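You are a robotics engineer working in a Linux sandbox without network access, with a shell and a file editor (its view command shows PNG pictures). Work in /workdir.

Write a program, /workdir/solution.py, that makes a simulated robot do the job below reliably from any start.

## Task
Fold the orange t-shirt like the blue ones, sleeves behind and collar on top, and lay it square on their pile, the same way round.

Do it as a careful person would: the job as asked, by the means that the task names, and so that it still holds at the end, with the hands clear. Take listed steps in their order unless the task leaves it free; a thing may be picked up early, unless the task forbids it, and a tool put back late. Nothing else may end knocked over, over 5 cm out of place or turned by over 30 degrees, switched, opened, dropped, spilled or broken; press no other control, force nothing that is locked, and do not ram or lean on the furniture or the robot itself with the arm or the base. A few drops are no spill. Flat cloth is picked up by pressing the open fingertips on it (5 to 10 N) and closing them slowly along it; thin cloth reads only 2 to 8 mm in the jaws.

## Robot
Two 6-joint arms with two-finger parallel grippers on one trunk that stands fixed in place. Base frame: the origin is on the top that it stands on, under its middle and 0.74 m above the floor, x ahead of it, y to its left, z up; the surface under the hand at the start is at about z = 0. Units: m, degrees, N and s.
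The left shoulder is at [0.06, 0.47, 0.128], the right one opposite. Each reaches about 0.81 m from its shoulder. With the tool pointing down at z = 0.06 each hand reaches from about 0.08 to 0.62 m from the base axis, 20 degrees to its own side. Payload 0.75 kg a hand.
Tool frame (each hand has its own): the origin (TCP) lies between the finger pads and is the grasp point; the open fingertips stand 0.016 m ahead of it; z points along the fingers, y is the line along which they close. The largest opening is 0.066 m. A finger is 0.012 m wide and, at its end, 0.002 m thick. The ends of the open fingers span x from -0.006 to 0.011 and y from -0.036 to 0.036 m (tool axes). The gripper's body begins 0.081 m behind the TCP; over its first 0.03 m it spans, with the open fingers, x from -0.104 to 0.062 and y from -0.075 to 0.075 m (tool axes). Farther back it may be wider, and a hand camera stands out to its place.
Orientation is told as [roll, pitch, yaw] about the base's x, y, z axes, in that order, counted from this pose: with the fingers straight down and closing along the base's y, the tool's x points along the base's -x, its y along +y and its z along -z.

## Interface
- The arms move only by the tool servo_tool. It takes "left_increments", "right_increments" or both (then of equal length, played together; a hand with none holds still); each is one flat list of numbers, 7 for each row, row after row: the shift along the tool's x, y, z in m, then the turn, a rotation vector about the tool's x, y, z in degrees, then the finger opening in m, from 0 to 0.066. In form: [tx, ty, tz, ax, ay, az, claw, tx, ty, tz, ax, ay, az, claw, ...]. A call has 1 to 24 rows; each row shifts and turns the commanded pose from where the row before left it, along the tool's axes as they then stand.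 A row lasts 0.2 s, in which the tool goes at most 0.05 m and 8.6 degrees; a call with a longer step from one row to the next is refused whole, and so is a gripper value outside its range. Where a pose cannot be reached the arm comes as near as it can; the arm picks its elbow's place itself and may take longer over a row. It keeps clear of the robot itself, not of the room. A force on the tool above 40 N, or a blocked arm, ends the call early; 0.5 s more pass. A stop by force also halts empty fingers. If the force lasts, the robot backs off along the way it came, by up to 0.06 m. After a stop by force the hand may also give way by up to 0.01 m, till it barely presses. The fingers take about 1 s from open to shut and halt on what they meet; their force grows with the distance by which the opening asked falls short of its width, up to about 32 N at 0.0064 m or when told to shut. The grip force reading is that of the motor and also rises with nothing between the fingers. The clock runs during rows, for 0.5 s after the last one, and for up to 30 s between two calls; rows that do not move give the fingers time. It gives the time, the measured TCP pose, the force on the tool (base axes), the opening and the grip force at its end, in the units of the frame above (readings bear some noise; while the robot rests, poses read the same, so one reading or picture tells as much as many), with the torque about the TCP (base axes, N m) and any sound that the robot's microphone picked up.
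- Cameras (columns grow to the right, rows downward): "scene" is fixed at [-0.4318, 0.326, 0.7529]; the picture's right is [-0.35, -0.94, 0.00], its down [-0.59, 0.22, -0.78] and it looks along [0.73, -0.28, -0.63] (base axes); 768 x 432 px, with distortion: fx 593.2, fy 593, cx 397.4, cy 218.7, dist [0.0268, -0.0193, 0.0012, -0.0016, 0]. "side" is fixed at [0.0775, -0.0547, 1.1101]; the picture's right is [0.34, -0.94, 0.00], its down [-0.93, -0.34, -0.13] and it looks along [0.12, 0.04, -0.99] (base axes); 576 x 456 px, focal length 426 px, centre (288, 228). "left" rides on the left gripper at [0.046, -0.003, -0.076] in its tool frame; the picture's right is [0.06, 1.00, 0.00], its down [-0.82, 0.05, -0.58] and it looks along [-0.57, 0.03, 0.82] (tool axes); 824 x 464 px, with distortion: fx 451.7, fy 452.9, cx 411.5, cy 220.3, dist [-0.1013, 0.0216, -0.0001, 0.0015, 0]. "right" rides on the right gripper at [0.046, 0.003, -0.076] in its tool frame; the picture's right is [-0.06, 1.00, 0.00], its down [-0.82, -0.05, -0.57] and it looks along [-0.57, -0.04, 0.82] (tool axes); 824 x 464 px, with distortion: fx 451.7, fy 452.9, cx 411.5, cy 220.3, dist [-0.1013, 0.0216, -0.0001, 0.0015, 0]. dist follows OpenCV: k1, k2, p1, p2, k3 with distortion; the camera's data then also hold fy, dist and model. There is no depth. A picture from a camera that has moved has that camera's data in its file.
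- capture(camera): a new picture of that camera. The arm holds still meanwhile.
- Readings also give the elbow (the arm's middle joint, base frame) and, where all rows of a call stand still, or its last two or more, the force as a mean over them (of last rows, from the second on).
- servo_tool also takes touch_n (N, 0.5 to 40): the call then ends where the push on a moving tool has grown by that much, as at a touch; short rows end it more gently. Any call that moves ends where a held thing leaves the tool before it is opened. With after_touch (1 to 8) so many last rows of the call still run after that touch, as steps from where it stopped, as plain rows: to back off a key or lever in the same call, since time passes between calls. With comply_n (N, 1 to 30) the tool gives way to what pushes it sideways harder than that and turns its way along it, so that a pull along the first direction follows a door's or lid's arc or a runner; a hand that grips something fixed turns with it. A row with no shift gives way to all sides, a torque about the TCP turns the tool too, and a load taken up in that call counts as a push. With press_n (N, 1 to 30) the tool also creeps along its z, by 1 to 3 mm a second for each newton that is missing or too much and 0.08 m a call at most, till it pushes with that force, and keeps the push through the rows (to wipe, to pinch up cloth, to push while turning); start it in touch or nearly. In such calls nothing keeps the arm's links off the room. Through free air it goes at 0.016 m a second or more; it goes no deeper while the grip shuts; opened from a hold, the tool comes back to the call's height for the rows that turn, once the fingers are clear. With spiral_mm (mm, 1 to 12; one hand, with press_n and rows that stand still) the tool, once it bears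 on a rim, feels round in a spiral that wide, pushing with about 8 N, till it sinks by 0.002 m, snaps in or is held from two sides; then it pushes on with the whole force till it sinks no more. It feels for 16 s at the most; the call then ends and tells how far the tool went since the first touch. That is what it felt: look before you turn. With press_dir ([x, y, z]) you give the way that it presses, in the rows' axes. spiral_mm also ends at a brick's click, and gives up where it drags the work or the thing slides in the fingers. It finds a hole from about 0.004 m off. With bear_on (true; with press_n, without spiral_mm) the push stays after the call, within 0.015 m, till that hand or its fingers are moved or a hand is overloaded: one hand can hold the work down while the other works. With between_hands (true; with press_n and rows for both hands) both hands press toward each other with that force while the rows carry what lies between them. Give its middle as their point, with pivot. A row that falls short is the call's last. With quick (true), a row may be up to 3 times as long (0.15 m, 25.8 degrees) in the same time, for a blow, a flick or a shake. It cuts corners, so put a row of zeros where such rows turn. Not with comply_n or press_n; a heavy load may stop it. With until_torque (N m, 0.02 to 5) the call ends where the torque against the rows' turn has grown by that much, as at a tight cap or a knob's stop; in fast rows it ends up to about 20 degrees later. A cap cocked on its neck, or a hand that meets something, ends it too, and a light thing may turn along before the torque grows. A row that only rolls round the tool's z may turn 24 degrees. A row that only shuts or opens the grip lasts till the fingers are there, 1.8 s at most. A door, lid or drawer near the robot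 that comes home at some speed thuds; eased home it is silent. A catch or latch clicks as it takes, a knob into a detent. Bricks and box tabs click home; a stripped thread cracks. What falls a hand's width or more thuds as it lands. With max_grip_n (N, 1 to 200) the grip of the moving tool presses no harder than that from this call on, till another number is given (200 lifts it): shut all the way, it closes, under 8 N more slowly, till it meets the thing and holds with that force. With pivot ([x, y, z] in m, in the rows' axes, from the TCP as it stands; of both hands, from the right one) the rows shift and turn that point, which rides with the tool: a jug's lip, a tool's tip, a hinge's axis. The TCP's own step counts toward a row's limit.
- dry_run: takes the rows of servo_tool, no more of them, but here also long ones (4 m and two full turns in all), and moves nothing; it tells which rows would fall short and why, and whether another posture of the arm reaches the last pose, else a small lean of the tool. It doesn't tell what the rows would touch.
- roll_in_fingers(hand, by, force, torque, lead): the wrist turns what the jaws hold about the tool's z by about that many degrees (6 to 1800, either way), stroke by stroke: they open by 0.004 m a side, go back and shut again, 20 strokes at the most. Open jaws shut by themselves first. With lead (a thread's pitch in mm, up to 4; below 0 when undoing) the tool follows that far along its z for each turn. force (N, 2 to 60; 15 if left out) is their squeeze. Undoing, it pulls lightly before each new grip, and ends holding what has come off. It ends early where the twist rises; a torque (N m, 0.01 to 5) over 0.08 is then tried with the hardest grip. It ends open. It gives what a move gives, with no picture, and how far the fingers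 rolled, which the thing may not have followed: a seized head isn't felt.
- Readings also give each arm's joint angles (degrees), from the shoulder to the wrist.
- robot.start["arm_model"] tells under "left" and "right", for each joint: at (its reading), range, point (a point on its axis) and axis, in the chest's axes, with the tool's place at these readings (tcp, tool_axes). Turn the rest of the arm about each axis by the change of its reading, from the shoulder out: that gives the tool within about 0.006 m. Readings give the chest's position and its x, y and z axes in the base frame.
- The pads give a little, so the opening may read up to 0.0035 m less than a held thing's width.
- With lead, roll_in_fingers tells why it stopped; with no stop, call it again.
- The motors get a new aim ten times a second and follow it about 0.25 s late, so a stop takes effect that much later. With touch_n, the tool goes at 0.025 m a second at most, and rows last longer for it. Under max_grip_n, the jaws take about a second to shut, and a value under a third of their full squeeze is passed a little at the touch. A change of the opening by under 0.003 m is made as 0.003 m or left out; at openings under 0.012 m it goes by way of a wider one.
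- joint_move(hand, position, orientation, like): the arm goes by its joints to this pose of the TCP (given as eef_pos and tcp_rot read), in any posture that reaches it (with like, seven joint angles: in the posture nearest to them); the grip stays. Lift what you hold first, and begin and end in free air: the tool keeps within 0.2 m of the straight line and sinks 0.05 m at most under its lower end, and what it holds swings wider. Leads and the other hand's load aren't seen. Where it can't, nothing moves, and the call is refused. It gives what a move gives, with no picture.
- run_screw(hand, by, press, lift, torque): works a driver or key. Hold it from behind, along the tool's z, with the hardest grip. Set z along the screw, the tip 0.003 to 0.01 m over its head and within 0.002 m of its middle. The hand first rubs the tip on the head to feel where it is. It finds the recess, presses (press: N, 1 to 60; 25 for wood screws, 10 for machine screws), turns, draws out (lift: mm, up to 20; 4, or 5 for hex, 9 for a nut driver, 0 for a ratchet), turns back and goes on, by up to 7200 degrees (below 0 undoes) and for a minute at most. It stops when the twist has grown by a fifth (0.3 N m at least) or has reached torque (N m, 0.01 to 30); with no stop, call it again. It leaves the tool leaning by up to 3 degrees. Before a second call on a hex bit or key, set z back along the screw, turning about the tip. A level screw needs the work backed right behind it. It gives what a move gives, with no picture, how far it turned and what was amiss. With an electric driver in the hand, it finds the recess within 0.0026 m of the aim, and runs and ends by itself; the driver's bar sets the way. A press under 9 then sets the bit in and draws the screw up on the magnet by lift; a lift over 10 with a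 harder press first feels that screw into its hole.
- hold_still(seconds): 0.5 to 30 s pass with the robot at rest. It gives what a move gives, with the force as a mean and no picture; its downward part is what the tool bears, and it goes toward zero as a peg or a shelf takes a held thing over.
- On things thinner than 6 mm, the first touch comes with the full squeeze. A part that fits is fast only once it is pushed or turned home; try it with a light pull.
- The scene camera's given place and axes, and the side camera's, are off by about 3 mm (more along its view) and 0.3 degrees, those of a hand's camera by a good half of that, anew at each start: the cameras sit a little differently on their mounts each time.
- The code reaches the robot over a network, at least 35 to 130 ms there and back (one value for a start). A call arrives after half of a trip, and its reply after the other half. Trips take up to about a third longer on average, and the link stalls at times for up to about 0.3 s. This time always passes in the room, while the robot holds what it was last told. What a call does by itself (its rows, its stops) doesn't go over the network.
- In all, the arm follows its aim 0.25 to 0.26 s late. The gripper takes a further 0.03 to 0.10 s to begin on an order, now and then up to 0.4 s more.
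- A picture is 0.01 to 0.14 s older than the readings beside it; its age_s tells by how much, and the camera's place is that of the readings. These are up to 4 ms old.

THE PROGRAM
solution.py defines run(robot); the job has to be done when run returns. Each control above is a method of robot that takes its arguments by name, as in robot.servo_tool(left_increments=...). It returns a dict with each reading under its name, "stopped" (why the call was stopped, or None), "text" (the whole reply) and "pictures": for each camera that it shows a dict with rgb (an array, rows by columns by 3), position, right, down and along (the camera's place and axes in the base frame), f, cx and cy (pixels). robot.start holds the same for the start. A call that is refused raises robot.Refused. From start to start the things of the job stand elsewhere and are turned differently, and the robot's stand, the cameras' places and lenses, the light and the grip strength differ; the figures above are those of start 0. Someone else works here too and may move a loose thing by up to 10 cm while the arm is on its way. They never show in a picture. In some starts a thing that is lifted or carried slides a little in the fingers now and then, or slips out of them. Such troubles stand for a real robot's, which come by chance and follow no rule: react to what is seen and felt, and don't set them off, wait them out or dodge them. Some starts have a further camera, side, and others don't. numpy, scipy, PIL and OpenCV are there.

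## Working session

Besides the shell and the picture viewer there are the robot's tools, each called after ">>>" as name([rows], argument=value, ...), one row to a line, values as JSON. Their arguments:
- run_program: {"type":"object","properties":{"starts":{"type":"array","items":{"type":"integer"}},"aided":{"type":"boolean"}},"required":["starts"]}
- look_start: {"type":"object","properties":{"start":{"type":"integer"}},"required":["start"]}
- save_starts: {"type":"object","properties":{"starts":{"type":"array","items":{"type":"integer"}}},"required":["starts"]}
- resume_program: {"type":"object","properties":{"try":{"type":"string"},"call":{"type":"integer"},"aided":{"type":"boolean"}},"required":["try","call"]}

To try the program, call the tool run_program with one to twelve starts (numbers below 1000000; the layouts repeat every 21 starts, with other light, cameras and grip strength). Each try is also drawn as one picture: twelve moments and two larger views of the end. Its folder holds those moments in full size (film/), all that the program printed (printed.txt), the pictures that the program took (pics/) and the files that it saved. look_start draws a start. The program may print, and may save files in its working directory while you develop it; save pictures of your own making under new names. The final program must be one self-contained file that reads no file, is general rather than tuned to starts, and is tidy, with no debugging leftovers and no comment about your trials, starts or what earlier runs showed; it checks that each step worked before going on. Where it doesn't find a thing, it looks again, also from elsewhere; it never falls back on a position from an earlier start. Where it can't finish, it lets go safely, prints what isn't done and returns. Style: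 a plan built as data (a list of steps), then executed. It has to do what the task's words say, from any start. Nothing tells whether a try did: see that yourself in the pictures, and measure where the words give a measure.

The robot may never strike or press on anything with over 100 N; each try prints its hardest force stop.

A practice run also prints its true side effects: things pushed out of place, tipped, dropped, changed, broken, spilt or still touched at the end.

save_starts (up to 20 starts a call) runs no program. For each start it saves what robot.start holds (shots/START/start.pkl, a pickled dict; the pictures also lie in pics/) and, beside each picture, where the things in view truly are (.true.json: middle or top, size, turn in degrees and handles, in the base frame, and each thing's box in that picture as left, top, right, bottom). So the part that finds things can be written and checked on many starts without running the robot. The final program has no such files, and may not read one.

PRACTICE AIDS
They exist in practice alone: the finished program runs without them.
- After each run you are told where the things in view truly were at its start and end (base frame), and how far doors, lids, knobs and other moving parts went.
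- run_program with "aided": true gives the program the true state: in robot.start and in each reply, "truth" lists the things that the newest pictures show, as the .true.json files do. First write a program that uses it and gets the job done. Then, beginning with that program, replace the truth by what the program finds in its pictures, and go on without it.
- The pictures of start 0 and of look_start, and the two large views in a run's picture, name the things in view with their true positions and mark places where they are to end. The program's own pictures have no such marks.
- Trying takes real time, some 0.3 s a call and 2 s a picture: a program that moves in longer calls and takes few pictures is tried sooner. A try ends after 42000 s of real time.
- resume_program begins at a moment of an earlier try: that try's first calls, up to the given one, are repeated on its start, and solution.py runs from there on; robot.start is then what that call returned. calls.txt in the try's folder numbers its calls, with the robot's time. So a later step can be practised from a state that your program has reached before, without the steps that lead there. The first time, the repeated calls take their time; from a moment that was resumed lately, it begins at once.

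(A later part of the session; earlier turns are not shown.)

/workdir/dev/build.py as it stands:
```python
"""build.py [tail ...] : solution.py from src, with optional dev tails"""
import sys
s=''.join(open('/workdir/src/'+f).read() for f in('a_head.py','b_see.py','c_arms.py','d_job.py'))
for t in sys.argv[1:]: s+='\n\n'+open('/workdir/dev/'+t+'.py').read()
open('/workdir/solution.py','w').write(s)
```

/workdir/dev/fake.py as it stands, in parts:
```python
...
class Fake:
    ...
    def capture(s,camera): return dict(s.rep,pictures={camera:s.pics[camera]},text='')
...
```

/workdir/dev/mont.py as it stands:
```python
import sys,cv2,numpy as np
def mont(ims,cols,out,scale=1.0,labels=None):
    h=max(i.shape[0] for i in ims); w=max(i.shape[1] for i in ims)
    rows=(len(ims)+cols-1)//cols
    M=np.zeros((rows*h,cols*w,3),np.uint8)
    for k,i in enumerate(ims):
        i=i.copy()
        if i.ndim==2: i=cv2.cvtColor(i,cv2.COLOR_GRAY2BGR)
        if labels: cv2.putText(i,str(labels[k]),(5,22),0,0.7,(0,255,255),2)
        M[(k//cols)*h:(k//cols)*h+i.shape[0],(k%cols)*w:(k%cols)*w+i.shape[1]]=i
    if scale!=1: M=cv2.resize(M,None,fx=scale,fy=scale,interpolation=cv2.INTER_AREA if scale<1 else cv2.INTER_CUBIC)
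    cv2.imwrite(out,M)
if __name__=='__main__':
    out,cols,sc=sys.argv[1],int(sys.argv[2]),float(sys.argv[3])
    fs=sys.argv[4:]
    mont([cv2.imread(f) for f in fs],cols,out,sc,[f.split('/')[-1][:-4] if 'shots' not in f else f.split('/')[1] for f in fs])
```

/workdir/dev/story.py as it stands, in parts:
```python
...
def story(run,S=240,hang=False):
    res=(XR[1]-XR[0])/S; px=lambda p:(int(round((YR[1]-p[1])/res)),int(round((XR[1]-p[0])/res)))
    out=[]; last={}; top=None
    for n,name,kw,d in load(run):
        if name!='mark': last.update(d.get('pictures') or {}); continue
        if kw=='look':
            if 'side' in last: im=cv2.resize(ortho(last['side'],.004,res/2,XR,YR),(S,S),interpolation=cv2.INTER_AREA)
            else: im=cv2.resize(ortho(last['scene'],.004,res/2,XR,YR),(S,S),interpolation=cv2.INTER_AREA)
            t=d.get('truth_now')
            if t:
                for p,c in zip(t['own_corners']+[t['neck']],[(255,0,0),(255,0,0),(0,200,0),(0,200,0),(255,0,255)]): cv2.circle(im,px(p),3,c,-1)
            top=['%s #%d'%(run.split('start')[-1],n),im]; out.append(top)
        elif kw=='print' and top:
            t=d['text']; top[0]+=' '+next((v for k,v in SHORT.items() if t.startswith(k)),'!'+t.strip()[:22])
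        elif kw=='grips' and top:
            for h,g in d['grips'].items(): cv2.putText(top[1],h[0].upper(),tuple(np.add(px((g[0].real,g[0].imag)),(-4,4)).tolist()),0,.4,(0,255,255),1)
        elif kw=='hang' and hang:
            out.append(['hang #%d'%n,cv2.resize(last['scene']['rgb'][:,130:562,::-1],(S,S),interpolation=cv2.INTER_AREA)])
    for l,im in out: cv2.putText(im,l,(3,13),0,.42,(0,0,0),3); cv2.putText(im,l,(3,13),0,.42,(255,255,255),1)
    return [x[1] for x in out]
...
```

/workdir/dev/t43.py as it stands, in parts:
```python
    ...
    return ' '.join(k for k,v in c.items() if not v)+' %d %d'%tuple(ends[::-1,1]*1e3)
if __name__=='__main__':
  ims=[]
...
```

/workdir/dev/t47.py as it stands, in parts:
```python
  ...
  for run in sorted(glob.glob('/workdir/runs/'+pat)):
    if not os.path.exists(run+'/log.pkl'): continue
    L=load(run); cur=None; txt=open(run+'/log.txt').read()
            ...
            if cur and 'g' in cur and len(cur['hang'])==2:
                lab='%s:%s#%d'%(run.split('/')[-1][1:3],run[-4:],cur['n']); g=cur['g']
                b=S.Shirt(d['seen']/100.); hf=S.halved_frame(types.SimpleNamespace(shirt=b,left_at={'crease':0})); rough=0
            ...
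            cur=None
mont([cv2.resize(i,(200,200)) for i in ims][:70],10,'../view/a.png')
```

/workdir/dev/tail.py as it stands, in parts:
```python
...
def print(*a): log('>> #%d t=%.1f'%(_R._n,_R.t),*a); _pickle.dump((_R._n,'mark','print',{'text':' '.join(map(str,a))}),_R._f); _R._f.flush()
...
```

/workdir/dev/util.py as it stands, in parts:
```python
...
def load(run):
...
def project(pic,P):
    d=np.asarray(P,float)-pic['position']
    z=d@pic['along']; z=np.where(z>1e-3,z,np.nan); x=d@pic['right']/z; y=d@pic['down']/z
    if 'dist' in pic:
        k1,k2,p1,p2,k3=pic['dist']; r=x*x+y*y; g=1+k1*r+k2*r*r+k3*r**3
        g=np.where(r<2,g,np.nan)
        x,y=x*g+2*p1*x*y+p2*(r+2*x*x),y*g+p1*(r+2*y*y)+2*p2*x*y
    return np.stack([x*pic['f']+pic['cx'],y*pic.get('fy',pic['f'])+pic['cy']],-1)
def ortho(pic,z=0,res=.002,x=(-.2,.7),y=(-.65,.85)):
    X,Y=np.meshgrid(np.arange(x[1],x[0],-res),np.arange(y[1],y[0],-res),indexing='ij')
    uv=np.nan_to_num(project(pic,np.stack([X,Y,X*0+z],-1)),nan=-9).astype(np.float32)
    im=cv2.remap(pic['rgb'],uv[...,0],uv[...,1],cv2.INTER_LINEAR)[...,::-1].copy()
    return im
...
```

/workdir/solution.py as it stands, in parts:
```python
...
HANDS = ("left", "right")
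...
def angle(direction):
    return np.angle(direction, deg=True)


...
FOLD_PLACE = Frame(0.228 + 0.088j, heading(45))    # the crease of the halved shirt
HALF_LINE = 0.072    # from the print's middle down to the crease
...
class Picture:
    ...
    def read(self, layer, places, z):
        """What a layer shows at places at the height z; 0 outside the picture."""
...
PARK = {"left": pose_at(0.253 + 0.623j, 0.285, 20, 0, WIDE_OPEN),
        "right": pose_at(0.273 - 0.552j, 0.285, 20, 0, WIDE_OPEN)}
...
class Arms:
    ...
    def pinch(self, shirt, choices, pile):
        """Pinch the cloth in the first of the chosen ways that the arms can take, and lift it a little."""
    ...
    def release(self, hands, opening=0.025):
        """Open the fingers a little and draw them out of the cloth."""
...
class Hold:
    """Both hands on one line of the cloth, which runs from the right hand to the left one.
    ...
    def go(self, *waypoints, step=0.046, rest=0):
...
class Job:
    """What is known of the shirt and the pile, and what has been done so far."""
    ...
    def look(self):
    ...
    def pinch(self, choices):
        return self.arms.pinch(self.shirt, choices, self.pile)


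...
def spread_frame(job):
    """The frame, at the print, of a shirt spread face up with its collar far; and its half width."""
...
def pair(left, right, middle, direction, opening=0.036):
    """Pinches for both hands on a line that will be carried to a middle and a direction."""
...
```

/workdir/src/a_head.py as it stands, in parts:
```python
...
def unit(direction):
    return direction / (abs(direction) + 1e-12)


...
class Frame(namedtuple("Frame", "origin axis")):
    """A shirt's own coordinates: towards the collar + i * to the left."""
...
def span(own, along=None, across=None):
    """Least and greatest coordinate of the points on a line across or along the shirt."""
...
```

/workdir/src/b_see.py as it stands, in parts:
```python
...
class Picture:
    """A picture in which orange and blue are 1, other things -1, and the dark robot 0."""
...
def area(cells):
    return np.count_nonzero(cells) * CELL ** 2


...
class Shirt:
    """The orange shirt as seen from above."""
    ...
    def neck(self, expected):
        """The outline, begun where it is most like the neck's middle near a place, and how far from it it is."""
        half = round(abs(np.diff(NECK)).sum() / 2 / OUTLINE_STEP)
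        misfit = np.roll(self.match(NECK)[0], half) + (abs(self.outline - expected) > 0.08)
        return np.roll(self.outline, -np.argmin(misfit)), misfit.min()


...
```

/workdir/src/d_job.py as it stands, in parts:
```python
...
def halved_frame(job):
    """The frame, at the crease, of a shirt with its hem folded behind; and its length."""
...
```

View /workdir/view/a.png

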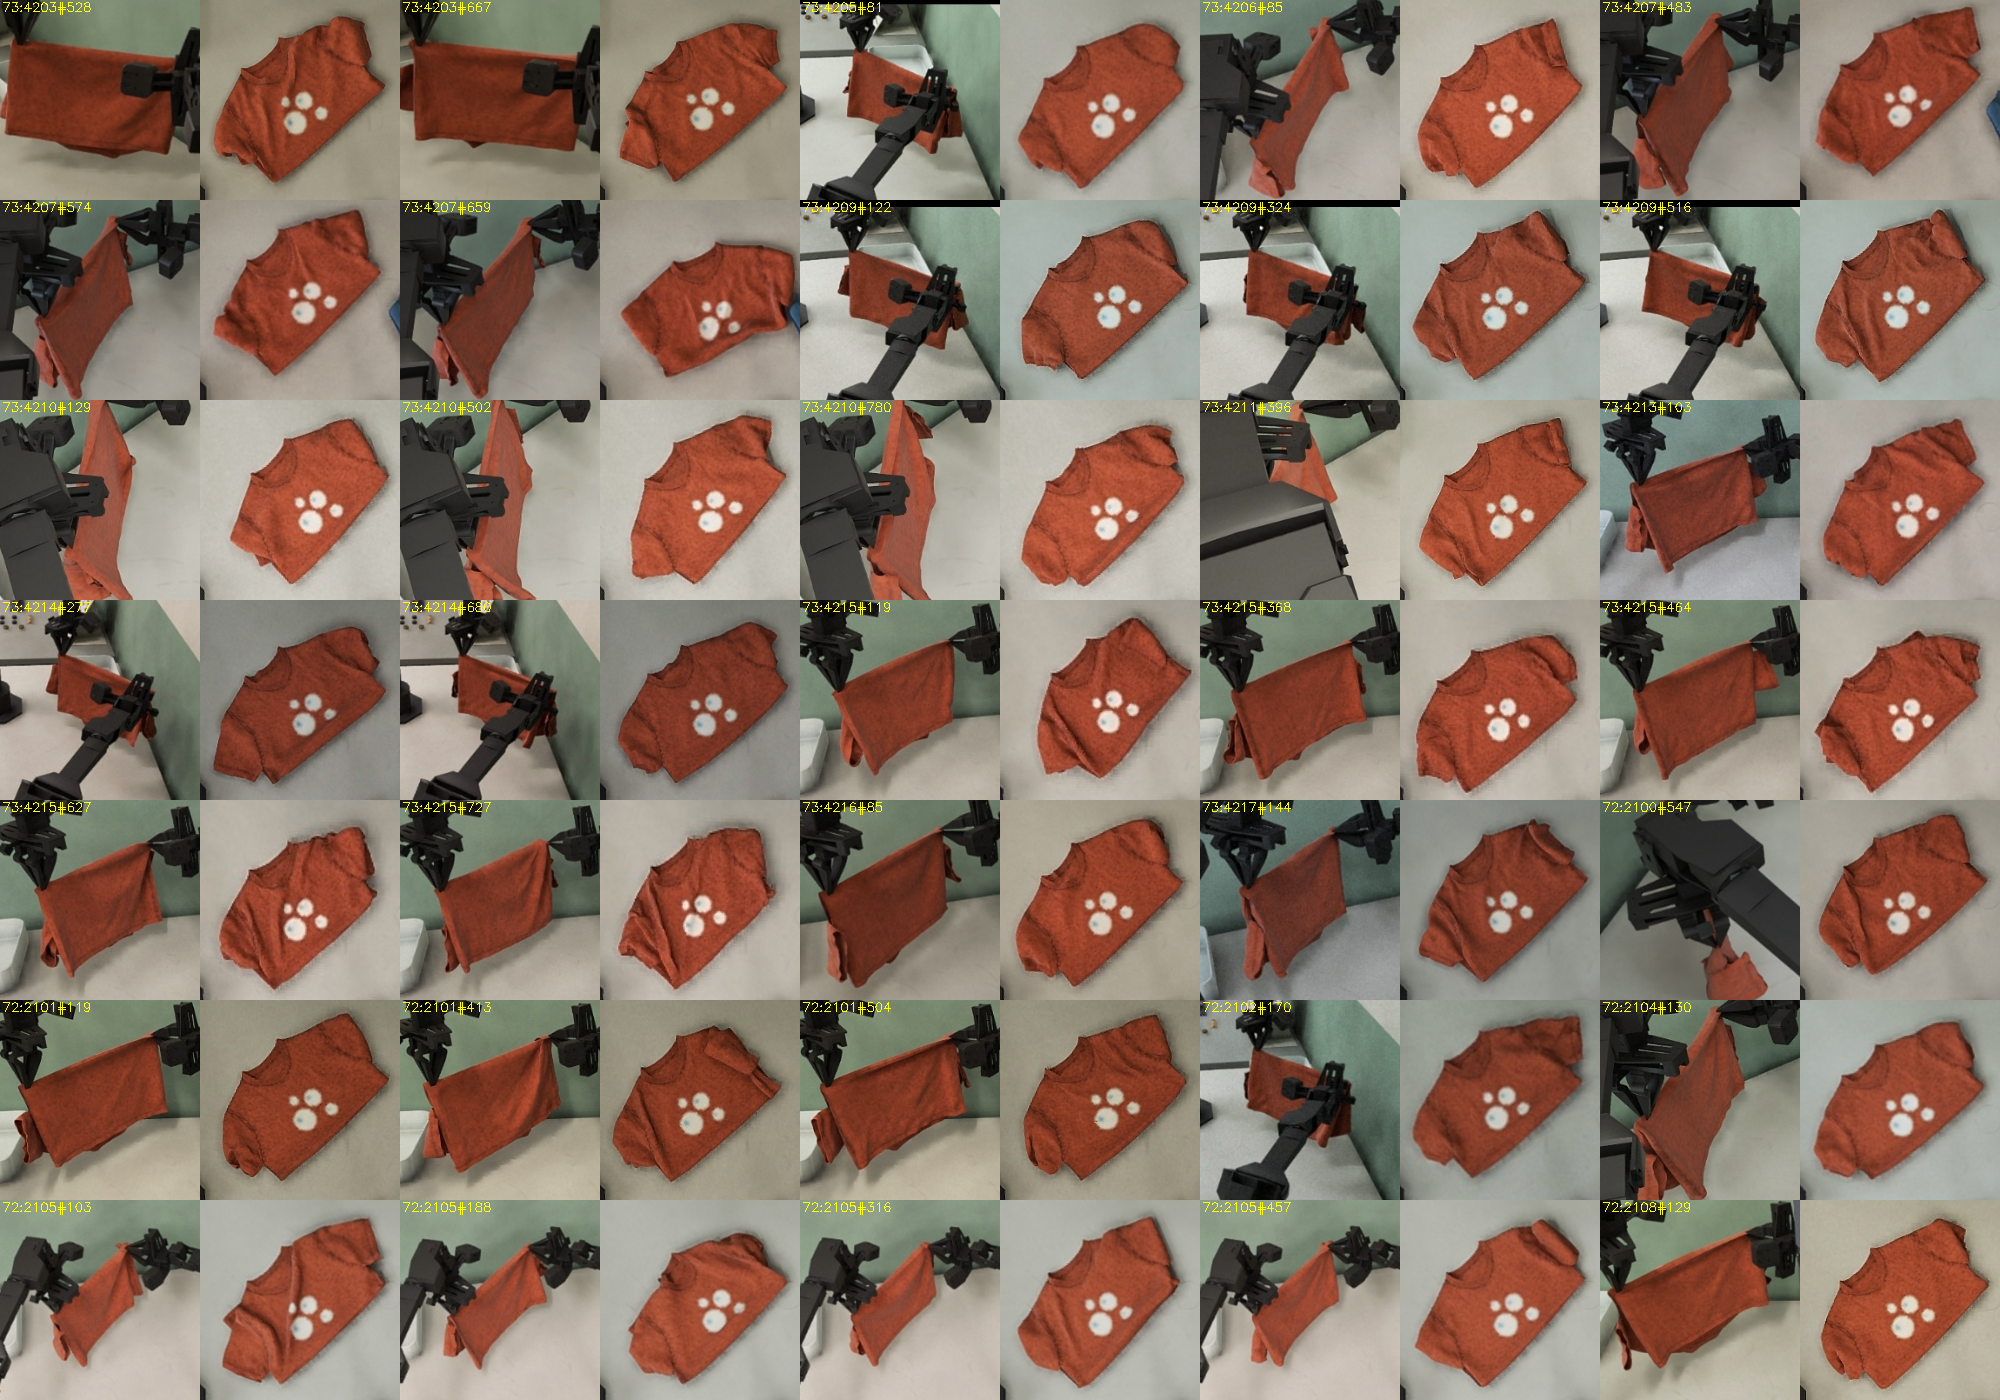

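```bash
cd /workdir/dev; sed -n 112,124p ../runs/073_start4215/calls.txt | cut -c1-120; grep -n '>>' ../runs/073_start4215/log.txt | head -9; cat zb.py | head -50; cat looks.py | head -40; ls ../runs | tail -3
```

```text
112 158.2 s capture
113 161.8 s servo_tool
114 161.9 s capture
115 167.6 s servo_tool
116 169.2 s servo_tool
117 171.6 s servo_tool
118 171.7 s capture
119 171.8 s capture
120 172.1 s dry_run
121 172.2 s dry_run
122 175.2 s servo_tool
123 176.8 s servo_tool
124 176.9 s capture
3:>> #5 t=3.1 draw the shirt out
9:>> #23 t=28.0 open it by its ends
21:>> #47 t=59.4   the right hand holds no cloth
24:>> #57 t=78.2 open it by its ends
38:>> #78 t=106.0 lay it across by a shoulder
52:>> #98 t=137.5 spread it face up
66:>> #119 t=171.6 fold the hem behind
80:>> #137 t=197.8 lay it on the pile with the sleeves behind
95:>> #159 t=227.5   the shirt differs from the pile in size, sticks out, has its collar off the middle
RUN=int(_os.getcwd().split('/')[-1].split('_')[0]) if '_start' in _os.getcwd() else 0
def ways_of(target,length,table,limit=.8):
    across=np.arange(-.2,.1,.002); way=[]
    for along,left,right,z,lr,rr in table:
        furthest=across[np.argmax(abs(target(along+length/2+1j*across)-SHOULDER['left'])<limit)]
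        left=max(left,furthest); direction=angle(target.axis)+np.degrees(np.arcsin((left-right)/length)); half=length/2*heading(direction)
        middle=target(along+length/2+1j*left)-half
        lr*=np.clip((0.74-abs(middle+half-SHOULDER["left"]))/0.14,0,1)
        way.append((middle,direction,PILE_TOP+z,lr,rr))
    return way
V={}
def bench(job,v):
    frame,length=halved_frame(job); W=v.get('W',.095)
    c0,c1=v.get('c0',.02),max(length-v.get('c1',.064),.158)
    hold=Hold(job.arms,job.pinch([{"left":Grip(frame(c1+1j*W),frame.axis,v.get('wl',.04),-17,FOUR_LAYERS),"right":Grip(frame(c0+1j*W),frame.axis,v.get('wr',.048),26,FOUR_LAYERS)}]),floor=PILE_TOP+.02)
    hold.length+=v.get('taut',.018); target=Frame(job.pile((c0+c1-length)/2),job.pile.axis)
    hold.go((hold.middle-.06j*frame.axis,hold.direction,.2),*ways_of(target,hold.length,[v.get('over',(.018,.1,.1,.32,0,0))]),rest=v.get('rest',1)); hold.trim()
    job.left_at={'package':job.pile.origin}
    for step,table in v['path']:
        way=ways_of(target,hold.length,table)
        if step: hold.go(*way,step=step)
        else:
            old=job.arms.move; job.arms.move=lambda ways,*a:job.arms.play({h:in_reach(h,p[3::4]) for h,p in ways.items()},True)
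            hold.go(*way); job.arms.move=old
    job.arms.release(HANDS,v.get('open',.025))
def close_up(job):
    h='right'; out=job.pile.origin-SHOULDER[h]
    job.arms.view(job.pile.origin,.3); _R.mark('close')
def _run(robot):
    job=Job(robot); job.cameras=['side','scene']; job.left_at={'crease':FOLD_PLACE.origin}
    for h in HANDS: job.arms.sent[h]=PARK[h].copy()
    job.arms.astray.clear()
    job.look(); t=robot.pile
    if t: job.pile=Frame(below(t['centre']),heading(t['yaw']+90))
    print('lay it on the pile')
    try: bench(job,V[max(k for k in V if k<=RUN)])
    except Trouble as e: log('TROUBLE',e); job.arms.release(HANDS)
    job.look(); close_up(job)
import sys,glob,os; sys.path.insert(0,'/workdir/dev'); sys.path.insert(0,'/workdir')
from util import *
def looks(pattern):
    """[(label, seen, truth, previous step, left_at, pile, next step)] cached"""
    out=[]
    for run in sorted(glob.glob('/workdir/runs/'+pattern)):
        c=run+'/looks.pkl'
        if not os.path.exists(c):
            L=[]; prev=''
            for n,name,kw,d in load(run):
                if name!='mark': continue
                if kw=='print':
                    if not d['text'].startswith(' '): prev=d['text']; L[-1]['next']=prev
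                    else: prev='!'+prev
                if kw=='look': L.append(dict(label='%s#%d'%(run.split('start')[-1],n),seen=d['seen'],truth=d['truth_now'],prev=prev,left_at=d['left_at'],pile=d['pile'],next=''))
            pickle.dump(L,open(c,'wb'))
        out+=pickle.load(open(c,'rb'))
    return out
def draw(S,sh,l,marks=(),size=200,text=''):
    im=np.full(S.CELLS+(3,),200,np.uint8); im[abs(sh.seen)<.5]=120; im[sh.seen>.5]=(60,110,220)
    px=lambda p:(int(round((p-S.CORNER).imag/S.CELL)),int(round((p-S.CORNER).real/S.CELL)))
    t=l['truth']
    if t:
        for p,c in zip(t['own_corners']+[t['neck']],[(255,0,0),(255,0,0),(0,200,0),(0,200,0),(255,0,255)]): cv2.circle(im,px(p[0]+1j*p[1]),4,c,-1)
    for m,c in marks:
        m=np.atleast_1d(m)
        if len(m)==1: cv2.circle(im,px(m[0]),7,c,2)
        else: cv2.polylines(im,[np.array([px(p) for p in m])],False,c,2)
    im=cv2.resize(im[25:345,170:490][::-1,::-1],(size,size),interpolation=cv2.INTER_AREA)
    cv2.putText(im,l['label'],(2,11),0,.4,(0,0,0),1); cv2.putText(im,text,(2,size-4),0,.4,(0,0,0),1); return im
073_start4216
073_start4217
074_start6300
```

```bash
cd /workdir/dev; cat > hb.py <<'E'
RUN=int(_os.getcwd().split('/')[-1].split('_')[0]) if '_start' in _os.getcwd() else 0
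def hbench(job,v):
    frame,half_width=spread_frame(job)
    place=FOLD_PLACE; direction=angle(place.axis)+90
    dl,dr=v.get('depth',(.018,.018))
    sides=frame(-v.get('line',HALF_LINE)+np.array([1j*(half_width-dl),-1j*(half_width-dr)]))
    hold=Hold(job.arms,job.pinch([pair(*sides,place.origin,direction,0.034)]))
    hold.length+=v.get('taut',.02)
    side=v.get('side',0)
    hold.go((hold.middle,hold.direction,0.12),(place(0.255+side*1j),direction,v.get('z',0.25)),rest=1)
    _R.capture(camera='side')
    hold.go(*[(place(p),direction,*r) for p,*r in v.get('path',[(.25,.208),(.06,.058,-15,-20),(.005,.017,-25,-40)])],step=.035)
    job.arms.release(HANDS,0.02)
    job.left_at={"crease":place.origin}
V={75:dict(depth=(.009,.009)),
   76:dict(side=.045,path=[(.25+.045j,.208),(.185+.005j,.155,-5,-7),(.06,.058,-15,-20),(.005,.017,-25,-40)]),
   77:dict(line=.085)}
def _run(robot):
    job=Job(robot); job.cameras=['side','scene']; job.left_at={'shoulders':0}
    for h in HANDS: job.arms.sent[h]=PARK[h].copy()
    job.arms.astray.clear()
    job.look()
    print('fold the hem behind')
    try: hbench(job,V[max(k for k in V if k<=RUN)])
    except Trouble as e: log('TROUBLE',e); job.arms.release(HANDS)
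    job.look()
E
python3 build.py tail hb; python3 -c "import ast;ast.parse(open('../solution.py').read())"
```

```text
(no output)
```

>>> resume_program(try="073_start4215", call=119)

```text
start 4215: the program ran to its end; ended at 201 s after 24 calls; force stops 0; side effects: none; picture: runs/075_start4215/film.png
truly, at the start (base frame, m): orange t-shirt middle [0.167, 0.049, 0.028], its own corners (two of the hem, then the upper outer ends) [[0.124, 0.02, 0.002], [0.145, 0.077, 0.002], [0.107, 0.098, 0.01], [0.18, -0.018, 0.001]], the middle of its top edge [0.226, 0.069, 0.016], 20% lying open; folded blue t-shirt middle [0.165, -0.236, 0.031], turned -86.0 degrees; shallow washing basket middle [0.43, 0.6, 0.03], turned -90.0 degrees; folded blue t-shirt middle [0.166, -0.231, 0.01], turned -89.0 degrees
truly, at the end (base frame, m): orange t-shirt middle [0.298, 0.134, 0.007], its own corners (two of the hem, then the upper outer ends) [[0.221, 0.276, 0.005], [0.418, 0.097, 0.002], [0.396, 0.119, 0.021], [0.158, 0.295, 0.007]], the middle of its top edge [0.389, 0.206, 0.002], 49% lying open; shallow washing basket middle [0.43, 0.6, 0.03], turned -90.0 degrees; folded blue t-shirt middle [0.165, -0.236, 0.031], turned -86.0 degrees; folded blue t-shirt middle [0.166, -0.231, 0.01], turned -89.0 degrees
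```

>>> resume_program(try="073_start4215", call=119)

```text
start 4215: the program ran to its end; ended at 199 s after 22 calls; force stops 0; side effects: none; picture: runs/076_start4215/film.png
truly, at the start (base frame, m): orange t-shirt middle [0.167, 0.049, 0.028], its own corners (two of the hem, then the upper outer ends) [[0.124, 0.02, 0.002], [0.145, 0.077, 0.002], [0.107, 0.098, 0.01], [0.18, -0.018, 0.001]], the middle of its top edge [0.226, 0.069, 0.016], 20% lying open; folded blue t-shirt middle [0.165, -0.236, 0.031], turned -86.0 degrees; shallow washing basket middle [0.43, 0.6, 0.03], turned -90.0 degrees; folded blue t-shirt middle [0.166, -0.231, 0.01], turned -89.0 degrees
truly, at the end (base frame, m): orange t-shirt middle [0.297, 0.133, 0.008], its own corners (two of the hem, then the upper outer ends) [[0.217, 0.275, 0.004], [0.435, 0.116, 0.006], [0.4, 0.116, 0.018], [0.167, 0.298, 0.003]], the middle of its top edge [0.391, 0.213, 0.002], 49% lying open; shallow washing basket middle [0.43, 0.6, 0.03], turned -90.0 degrees; folded blue t-shirt middle [0.165, -0.236, 0.031], turned -86.0 degrees; folded blue t-shirt middle [0.166, -0.231, 0.01], turned -89.0 degrees
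```

>>> resume_program(try="073_start4215", call=119)

```text
start 4215: the program ran to its end; ended at 201 s after 23 calls; force stops 0; side effects: none; picture: runs/077_start4215/film.png
truly, at the start (base frame, m): orange t-shirt middle [0.167, 0.049, 0.028], its own corners (two of the hem, then the upper outer ends) [[0.124, 0.02, 0.002], [0.145, 0.077, 0.002], [0.107, 0.098, 0.01], [0.18, -0.018, 0.001]], the middle of its top edge [0.226, 0.069, 0.016], 20% lying open; folded blue t-shirt middle [0.165, -0.236, 0.031], turned -86.0 degrees; shallow washing basket middle [0.43, 0.6, 0.03], turned -90.0 degrees; folded blue t-shirt middle [0.166, -0.231, 0.01], turned -89.0 degrees
truly, at the end (base frame, m): orange t-shirt middle [0.273, 0.165, 0.008], its own corners (two of the hem, then the upper outer ends) [[0.206, 0.303, 0.01], [0.401, 0.107, 0.001], [0.381, 0.134, 0.015], [0.173, 0.302, 0.001]], the middle of its top edge [0.389, 0.233, 0.002], 50% lying open; shallow washing basket middle [0.43, 0.6, 0.03], turned -90.0 degrees; folded blue t-shirt middle [0.165, -0.236, 0.031], turned -86.0 degrees; folded blue t-shirt middle [0.166, -0.231, 0.01], turned -89.0 degrees
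```

```bash
cd /workdir/dev; cat > hv2.py <<'E'
"""bench rows: before, scene hang, side hang, scene end, after"""
from util import *
from story import load
import glob,sys
ims=[]
for pat in sys.argv[1:]:
  for run in sorted(glob.glob('/workdir/runs/'+pat+'_start*')):
    L=load(run); row=[]; g=None
    for i,(n,name,kw,d) in enumerate(L):
        if name=='capture' and kw['camera']=='side':
            sd=d['pictures']['side']; row.append(ortho(sd,0,.0018,(.03,.606),(-.1,.476))[:320,:320].copy())
        if name=='capture' and kw['camera']=='scene': sc=d['pictures']['scene']
        if name=='mark' and kw=='grips':
            for v in d['grips'].values(): cv2.circle(row[0],(int((.476-v[0].imag)/.0018),int((.606-v[0].real)/.0018)),3,(0,255,255),1)
        if name=='mark' and kw=='hang':
            uv=np.clip(project(sc,[.33,.22,.15]).astype(int),0,[767,431]); pad=cv2.copyMakeBorder(sc['rgb'],200,200,200,200,0); w=150
            row.append(cv2.resize(pad[uv[1]+200-w:uv[1]+200+w,uv[0]+200-w:uv[0]+200+w,::-1].copy(),(320,320)))
    cv2.putText(row[0],run.split('/')[-1],(2,14),0,.5,(0,255,255),1)
    row=[cv2.resize(r,(320,320)) for r in row]; ims+=(row+[row[0]*0]*6)[:6]
mont(ims,6,'../view/a.png')
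E
python3 hv2.py 075 076 077
```

```text
(no output)
```

View /workdir/view/a.png

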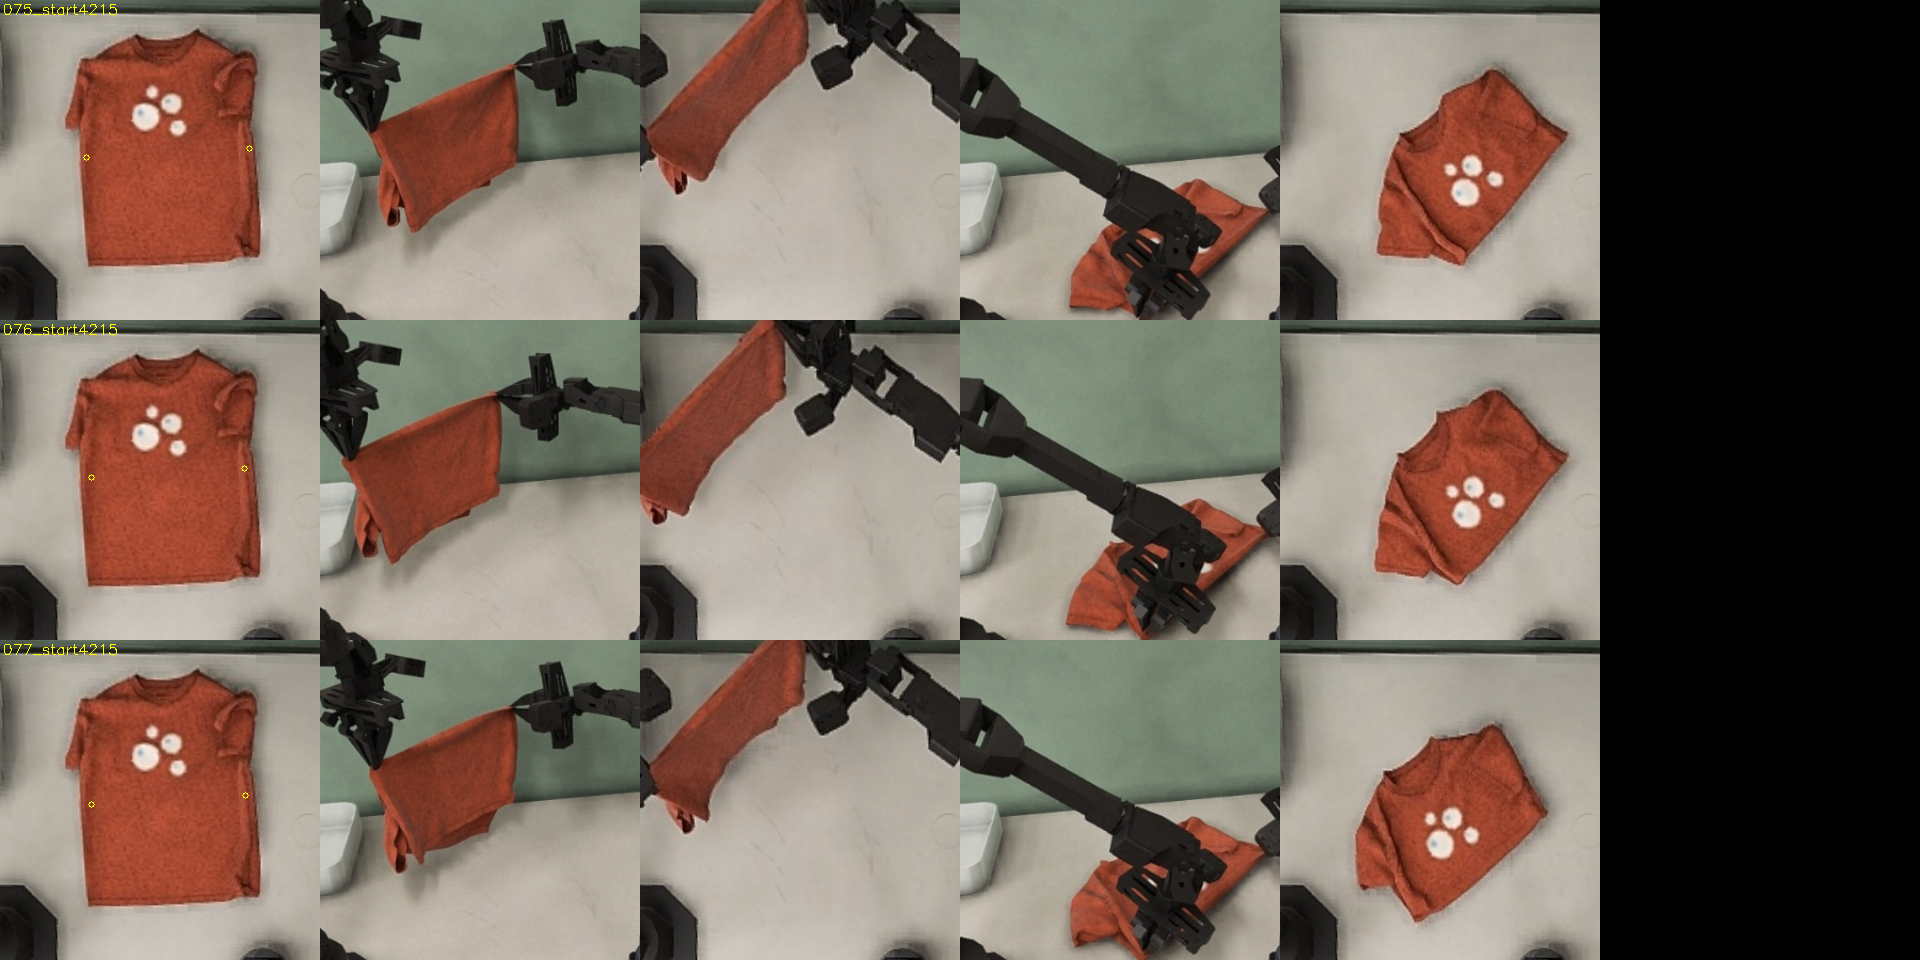

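```bash
cd /workdir/dev; python3 build.py; cat > t48.py <<'E'
"""spread features vs pleat after H"""
from t43 import *
import re, types, os
def feats(shirt):
    frame, stations = S.Frame(shirt.print, 1), np.arange(-0.22, -0.095, 0.01)
    for _ in range(3):
        own = frame.own(shirt.places)
        sides = np.array([S.span(own, along=a) for a in stations])
        slope, offset = np.polyfit(stations, sides.mean(1), 1)
        frame = S.Frame(frame(1j * offset), frame.axis * S.unit(1 + 1j * slope))
    own, hw = frame.own(shirt.places), np.diff(sides)[:, 0] / 2
    out,mis=shirt.neck(frame(.14)); nk=frame.own(out[0])
    sl=[max(max(s*S.span(own,along=a)) for a in(0,.02,.04)) for s in(1,-1)]
    side=S.span(own,along=-.08)
    return dict(pr=frame.own(shirt.print).imag,neck=nk.imag,hw=np.median(hw),slL=sl[0],slR=sl[1],edgeL=side[1]-frame.own(shirt.print).imag,areaL=S.area((own.imag>.155)&(own.real>-.07))*10,areaR=S.area((own.imag<-.155)&(own.real>-.07))*10)
if __name__=='__main__':
 rows=[]
 for pat in sys.argv[1:]:
  for run in sorted(glob.glob('/workdir/runs/'+pat)):
    if not os.path.exists(run+'/log.pkl'): continue
    L=load(run); cur=None; txt=open(run+'/log.txt').read()
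    for i,(n,name,kw,d) in enumerate(L):
        if name=='capture' and kw['camera']=='side': sd=d['pictures']['side']
        if name=='mark' and kw=='print' and not d['text'].startswith(' '):
            cur=dict(n=n,before=last) if d['text'].startswith('fold the hem') else None
        if name=='mark' and kw=='look':
            last=d
            if cur and d['seen'].shape==S.CELLS:
                b=S.Shirt(d['seen']/100.); hf=S.halved_frame(types.SimpleNamespace(shirt=b,left_at={'crease':0})); rough=.2
                if hf:
                    pic=S.Picture(sd); st=np.arange(-.25,.25,.002); own=st[:,None]+1j*st
                    sh=pic.read(pic.shade,hf[0](own),.008); og=pic.read(pic.orange,hf[0](own),.008)
                    m=S.ndimage.binary_erosion(og>.9,iterations=4)&(own.real>.02)&(own.real<.15)&(own.imag>.03)&(own.imag<.12)
                    rough=np.percentile(S.ndimage.gaussian_gradient_magnitude(sh,1.2)[m],90)
                rest=txt[txt.index('>> #%d '%cur['n']):]; fl=re.search(r'FAULTS (.*)',rest)
                rows.append((rough,'%s:%s#%d'%(run.split('/')[-1][1:3],run[-4:],cur['n']),feats(S.Shirt(cur['before']['seen']/100.)),re.sub(r'(\w{3})[\w\']* ',r'\1 ',fl.group(1))[:90] if fl and hf else ''))
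            cur=None
 for r,l,f,fl in sorted(rows,key=lambda r:r[0]): print('%.3f %-12s'%(r,l),' '.join('%s %3.0f'%(k,v*1e3) for k,v in f.items()),'|',fl)
E
python3 t48.py '073*' '072*' '071*' '070*' | cut -c1-200
```

```text
0.015 72:2119#131  pr  10 neck   8 hw 154 slL 222 slR 188 edgeL 147 areaL  62 areaR  39 | (-7+1j) pil 0.39 siz 0.21 out 0.44 squ 0.76 mid 0.55 pri -0.93 smo 0.54 pil 0.00
0.016 72:2105#457  pr  12 neck -12 hw 154 slL 200 slR 163 edgeL 142 areaL  45 areaR  11 | (9-3j) pil 0.61 siz 0.71 out 1.38 squ 1.11 mid 0.99 pri 0.29 smo 0.76 pil 0.00
0.017 72:2104#130  pr  11 neck  15 hw 154 slL 208 slR 210 edgeL 147 areaL  56 areaR  42 | (4+10j) pil 0.43 siz 0.88 out 0.68 squ 0.24 mid 0.11 pri 0.12 smo 0.61 pil 0.00
0.018 72:2120#199  pr  -4 neck   6 hw 152 slL 226 slR 205 edgeL 155 areaL  59 areaR  57 | 6j pil 0.34 siz 0.79 out 0.79 squ 0.29 mid 0.09 pri -0.48 smo 0.60 pil 0.00
0.018 73:4210#502  pr   8 neck  -6 hw 154 slL 206 slR 170 edgeL 146 areaL  34 areaR   6 | (-4+6j) pil 0.57 siz 1.46 out 1.26 squ 0.91 mid 0.64 pri -1.19 smo 0.65 pil 0.00
0.018 73:4206#85   pr   5 neck  -3 hw 159 slL 231 slR 229 edgeL 152 areaL  63 areaR  77 | (2-6j) pil 0.30 siz 0.29 out 0.32 squ 0.51 mid 0.69 pri 0.51 smo 0.63 pil 0.00
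0.019 72:2101#119  pr   0 neck  -1 hw 159 slL 230 slR 176 edgeL 159 areaL  65 areaR  22 | (-8+18j) pil 0.80 siz 0.88 out 1.15 squ 0.31 mid 0.09 pri 0.59 smo 0.66 pil 0.00
0.019 72:2108#129  pr   5 neck   8 hw 156 slL 243 slR 192 edgeL 152 areaL  80 areaR  37 | (-28+10j) pil 1.52 siz 1.04 out 2.09 squ 0.59 mid 0.07 pri 0.19 smo 0.85 pil 0.00
0.020 73:4209#122  pr  -1 neck   3 hw 158 slL 230 slR 230 edgeL 160 areaL  64 areaR  73 | (-13-2j) pil 0.66 siz 0.88 out 1.38 squ 0.46 mid 0.54 pri 0.54 smo 0.86 pil 0.00
0.020 73:4210#780  pr   7 neck   2 hw 150 slL 226 slR 157 edgeL 147 areaL  55 areaR   3 | (-4+2j) pil 0.66 siz 0.96 out 0.91 squ 1.03 mid 0.06 pri -1.75 smo 0.51 pil 0.00
0.021 73:4205#81   pr   3 neck   2 hw 154 slL 221 slR 196 edgeL 151 areaL  59 areaR  47 | (-2-0j) pil 0.25 siz 0.38 out 0.56 squ 0.66 mid 0.93 pri -0.67 smo 0.89 pil 0.00
0.021 72:2112#209  pr   9 neck -78 hw 149 slL 236 slR 158 edgeL 146 areaL  83 areaR   4 | (10+12j) pil 0.66 siz 1.88 out 1.38 squ 0.72 mid 0.32 pri 0.11 smo 0.64 pil 0.00
0.022 73:4214#680  pr   4 neck  -4 hw 156 slL 223 slR 199 edgeL 151 areaL  66 areaR  51 | (-14+1j) pil 0.61 siz 0.29 out 1.03 squ 0.53 mid 0.59 pri -0.07 smo 0.79 pil 0.00
0.023 72:2101#504  pr  -3 neck -14 hw 156 slL 223 slR 241 edgeL 158 areaL  59 areaR  82 | (-1+1j) pil 0.66 siz 1.29 out 1.26 squ 0.29 mid 0.11 pri 0.65 smo 0.85 pil 0.00
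0.024 70:art3#212  pr   1 neck  -7 hw 155 slL 220 slR 198 edgeL 153 areaL  53 areaR  58 | (-24+8j) pil 1.70 siz 3.21 out 4.68 squ 0.44 mid 0.69 pri 0.36 smo 1.23 pil 0.00
0.024 70:0001#124  pr  11 neck -10 hw 155 slL 209 slR 148 edgeL 141 areaL  51 areaR   0 | (-18+8j) pil 1.61 siz 3.29 out 4.21 squ 0.44 mid 0.14 pri -0.43 smo 1.28 pil 0.00
0.024 73:4216#85   pr   6 neck   5 hw 160 slL 194 slR 209 edgeL 154 areaL  39 areaR  56 | (-3+4j) pil 0.43 siz 0.38 out 0.44 squ 0.59 mid 0.61 pri 0.20 smo 0.93 pil 0.00
0.024 72:2102#170  pr  11 neck -18 hw 158 slL 198 slR 170 edgeL 147 areaL  44 areaR  22 | (-1+14j) pil 0.61 siz 1.13 out 0.91 squ 0.44 mid 0.10 pri 0.97 smo 0.73 pil 0.00
0.024 73:4210#129  pr  -1 neck -25 hw 148 slL 215 slR 161 edgeL 147 areaL  49 areaR   8 | (-9-1j) pil 0.93 siz 1.04 out 1.26 squ 0.72 mid 0.67 pri -1.42 smo 0.58 pil 0.00
0.025 73:4213#103  pr   1 neck  -0 hw 151 slL 199 slR 206 edgeL 156 areaL  46 areaR  46 | (-1-5j) pil 0.43 siz 0.54 out 0.68 squ 0.26 mid 0.16 pri 0.29 smo 0.70 pil 0.00
0.026 73:4215#368  pr  -2 neck  12 hw 158 slL 238 slR 206 edgeL 163 areaL  74 areaR  47 | (5-0j) pil 0.30 siz 0.79 out 0.79 squ 0.80 mid 0.51 pri 1.36 smo 0.92 pil 0.00
0.027 73:4214#277  pr  -3 neck  -2 hw 158 slL 222 slR 202 edgeL 159 areaL  56 areaR  30 | (1-4j) pil 0.34 siz 0.63 out 1.03 squ 0.68 mid 0.39 pri 0.20 smo 0.98 pil 0.00
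0.027 73:4207#483  pr   9 neck  -5 hw 156 slL 185 slR 243 edgeL 148 areaL  21 areaR  79 | (-12-10j) pil 0.70 siz 0.46 out 1.03 squ 0.68 mid 0.33 pri 0.68 smo 1.25 pil 0.00
0.028 73:4215#464  pr   0 neck  -3 hw 158 slL 178 slR 206 edgeL 157 areaL  20 areaR  38 | (6+3j) pil 0.52 siz 0.79 out 0.56 squ 0.56 mid 0.01 pri 1.21 smo 0.76 pil 0.00
0.031 72:2112#555  pr  -1 neck  -7 hw 158 slL 214 slR 216 edgeL 156 areaL  46 areaR  50 | (10-4j) pil 1.07 siz 1.46 out 1.74 squ 0.72 mid 0.40 pri 0.15 smo 0.90 pil 0.00
0.032 73:4203#667  pr   1 neck  -3 hw 157 slL 178 slR 213 edgeL 153 areaL  12 areaR  48 | (-2-0j) pil 0.25 siz 0.63 out 0.56 squ 0.74 mid 0.67 pri -0.65 smo 0.72 pil 0.00
0.033 73:4207#574  pr   8 neck -10 hw 155 slL 180 slR 158 edgeL 151 areaL  17 areaR   2 | (10-11j) pil 0.61 siz 0.04 out 0.56 squ 0.78 mid 0.22 pri 1.52 smo 1.10 pil 0.00
0.034 73:4209#324  pr  -0 neck -20 hw 152 slL 210 slR 156 edgeL 150 areaL  49 areaR   1 | (11-1j) pil 0.61 siz 0.88 out 1.26 squ 0.32 mid 0.19 pri 0.01 smo 0.71 pil 0.00
0.039 73:4207#659  pr   1 neck -19 hw 156 slL 182 slR 243 edgeL 152 areaL  24 areaR  80 | (-24+8j) pil 1.11 siz 1.54 out 1.62 squ 0.80 mid 1.06 pri 1.61 smo 1.01 pil 0.00
0.041 70:art0#128  pr   2 neck  -7 hw 144 slL 196 slR 145 edgeL 142 areaL  45 areaR   0 | 
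0.043 73:4211#396  pr  10 neck  -5 hw 156 slL 209 slR 230 edgeL 147 areaL  52 areaR  68 | (-10-5j) pil 0.84 siz 0.63 out 0.79 squ 0.54 mid 0.37 pri 0.12 smo 0.71 pil 0.00
0.045 70:art9#126  pr  12 neck -13 hw 161 slL 210 slR 152 edgeL 147 areaL  50 areaR   0 | (-33+1j) pil 1.61 siz 2.04 out 4.09 squ 0.89 mid 0.48 pri 1.22 smo 1.35 pil 0.00
0.047 72:2105#316  pr  -4 neck -28 hw 152 slL 191 slR 154 edgeL 157 areaL  25 areaR   6 | (9-3j) pil 0.61 siz 0.71 out 1.38 squ 1.11 mid 0.99 pri 0.29 smo 0.76 pil 0.00
0.050 73:4217#144  pr  20 neck   5 hw 156 slL 190 slR 166 edgeL 135 areaL  21 areaR  11 | 6j pil 0.57 siz 0.46 out 0.44 squ 0.59 mid 0.75 pri -0.21 smo 0.65 pil 0.00
0.056 73:4203#528  pr   5 neck  -4 hw 156 slL 210 slR 152 edgeL 147 areaL  46 areaR   0 | (-13+7j) pil 0.57 siz 1.71 out 1.26 squ 0.48 mid 0.00 pri 0.47 smo 0.91 pil 0.00
0.061 73:4209#516  pr   8 neck -18 hw 153 slL 213 slR 151 edgeL 144 areaL  46 areaR   3 | (-1+1j) pil 0.61 siz 1.54 out 1.15 squ 0.66 mid 0.49 pri 0.42 smo 0.86 pil 0.00
0.066 72:2118#195  pr  14 neck  -2 hw 155 slL 225 slR 155 edgeL 142 areaL  57 areaR   1 | (4+1j) pil 0.34 siz 0.46 out 0.79 squ 0.68 mid 0.29 pri 0.43 smo 0.77 pil 0.00
0.066 72:2111#322  pr  10 neck -19 hw 156 slL 215 slR 162 edgeL 146 areaL  54 areaR   6 | (4-2j) pil 0.48 siz 0.63 out 1.03 squ 1.23 mid 0.69 pri 1.24 smo 0.84 pil 0.00
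0.067 72:2100#547  pr  13 neck  12 hw 153 slL 240 slR 187 edgeL 143 areaL  79 areaR  36 | (10+15j) pil 0.80 siz 1.71 out 1.26 squ 0.63 mid 0.46 pri 0.53 smo 0.75 pil 0.00
0.070 72:2101#413  pr   2 neck -17 hw 147 slL 184 slR 148 edgeL 144 areaL  31 areaR   0 | (-3+19j) pil 0.84 siz 1.21 out 1.26 squ 0.47 mid 0.22 pri 0.23 smo 0.69 pil 0.00
0.072 73:4215#627  pr   7 neck -20 hw 156 slL 190 slR 159 edgeL 148 areaL  27 areaR  10 | (1-7j) pil 0.52 siz 0.71 out 0.56 squ 0.54 mid 1.14 pri 0.18 smo 1.24 pil 0.00
0.078 70:3456#126  pr   4 neck -12 hw 159 slL 224 slR 150 edgeL 150 areaL  52 areaR   0 | (-20+1j) pil 1.80 siz 3.46 out 4.56 squ 0.36 mid 0.77 pri 1.00 smo 1.55 pil 0.00
0.080 72:2112#468  pr  14 neck  -0 hw 157 slL 240 slR 154 edgeL 140 areaL  80 areaR   0 | (-10+7j) pil 1.07 siz 1.63 out 1.62 squ 0.30 mid 0.31 pri 1.02 smo 0.96 pil 0.00
0.081 73:4215#119  pr  14 neck -11 hw 156 slL 179 slR 162 edgeL 143 areaL  13 areaR   8 | (-4-5j) pil 0.70 siz 1.79 out 1.50 squ 0.75 mid 1.48 pri 0.47 smo 0.66 pil 0.00
0.084 73:4215#727  pr  12 neck  74 hw 152 slL 195 slR 227 edgeL 137 areaL  29 areaR  63 | (-6+2j) pil 0.48 siz 0.63 out 0.79 squ 0.41 mid 1.67 pri 0.17 smo 1.13 pil 0.00
0.092 72:2105#103  pr  13 neck  12 hw 147 slL 232 slR 190 edgeL 139 areaL  73 areaR  35 | (-1+3j) pil 0.57 siz 1.04 out 0.79 squ 0.66 mid 0.18 pri 1.52 smo 1.28 pil 0.00
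0.097 70:rt10#128  pr  25 neck  29 hw 145 slL 222 slR 137 edgeL 130 areaL  76 areaR   0 | (-24+5j) pil 1.93 siz 2.79 out 3.62 squ 0.53 mid 0.79 pri -0.32 smo 1.10 pil 0.00
0.200 72:2105#188  pr  -6 neck   5 hw 157 slL 203 slR 152 edgeL 166 areaL  51 areaR   0 | 
```

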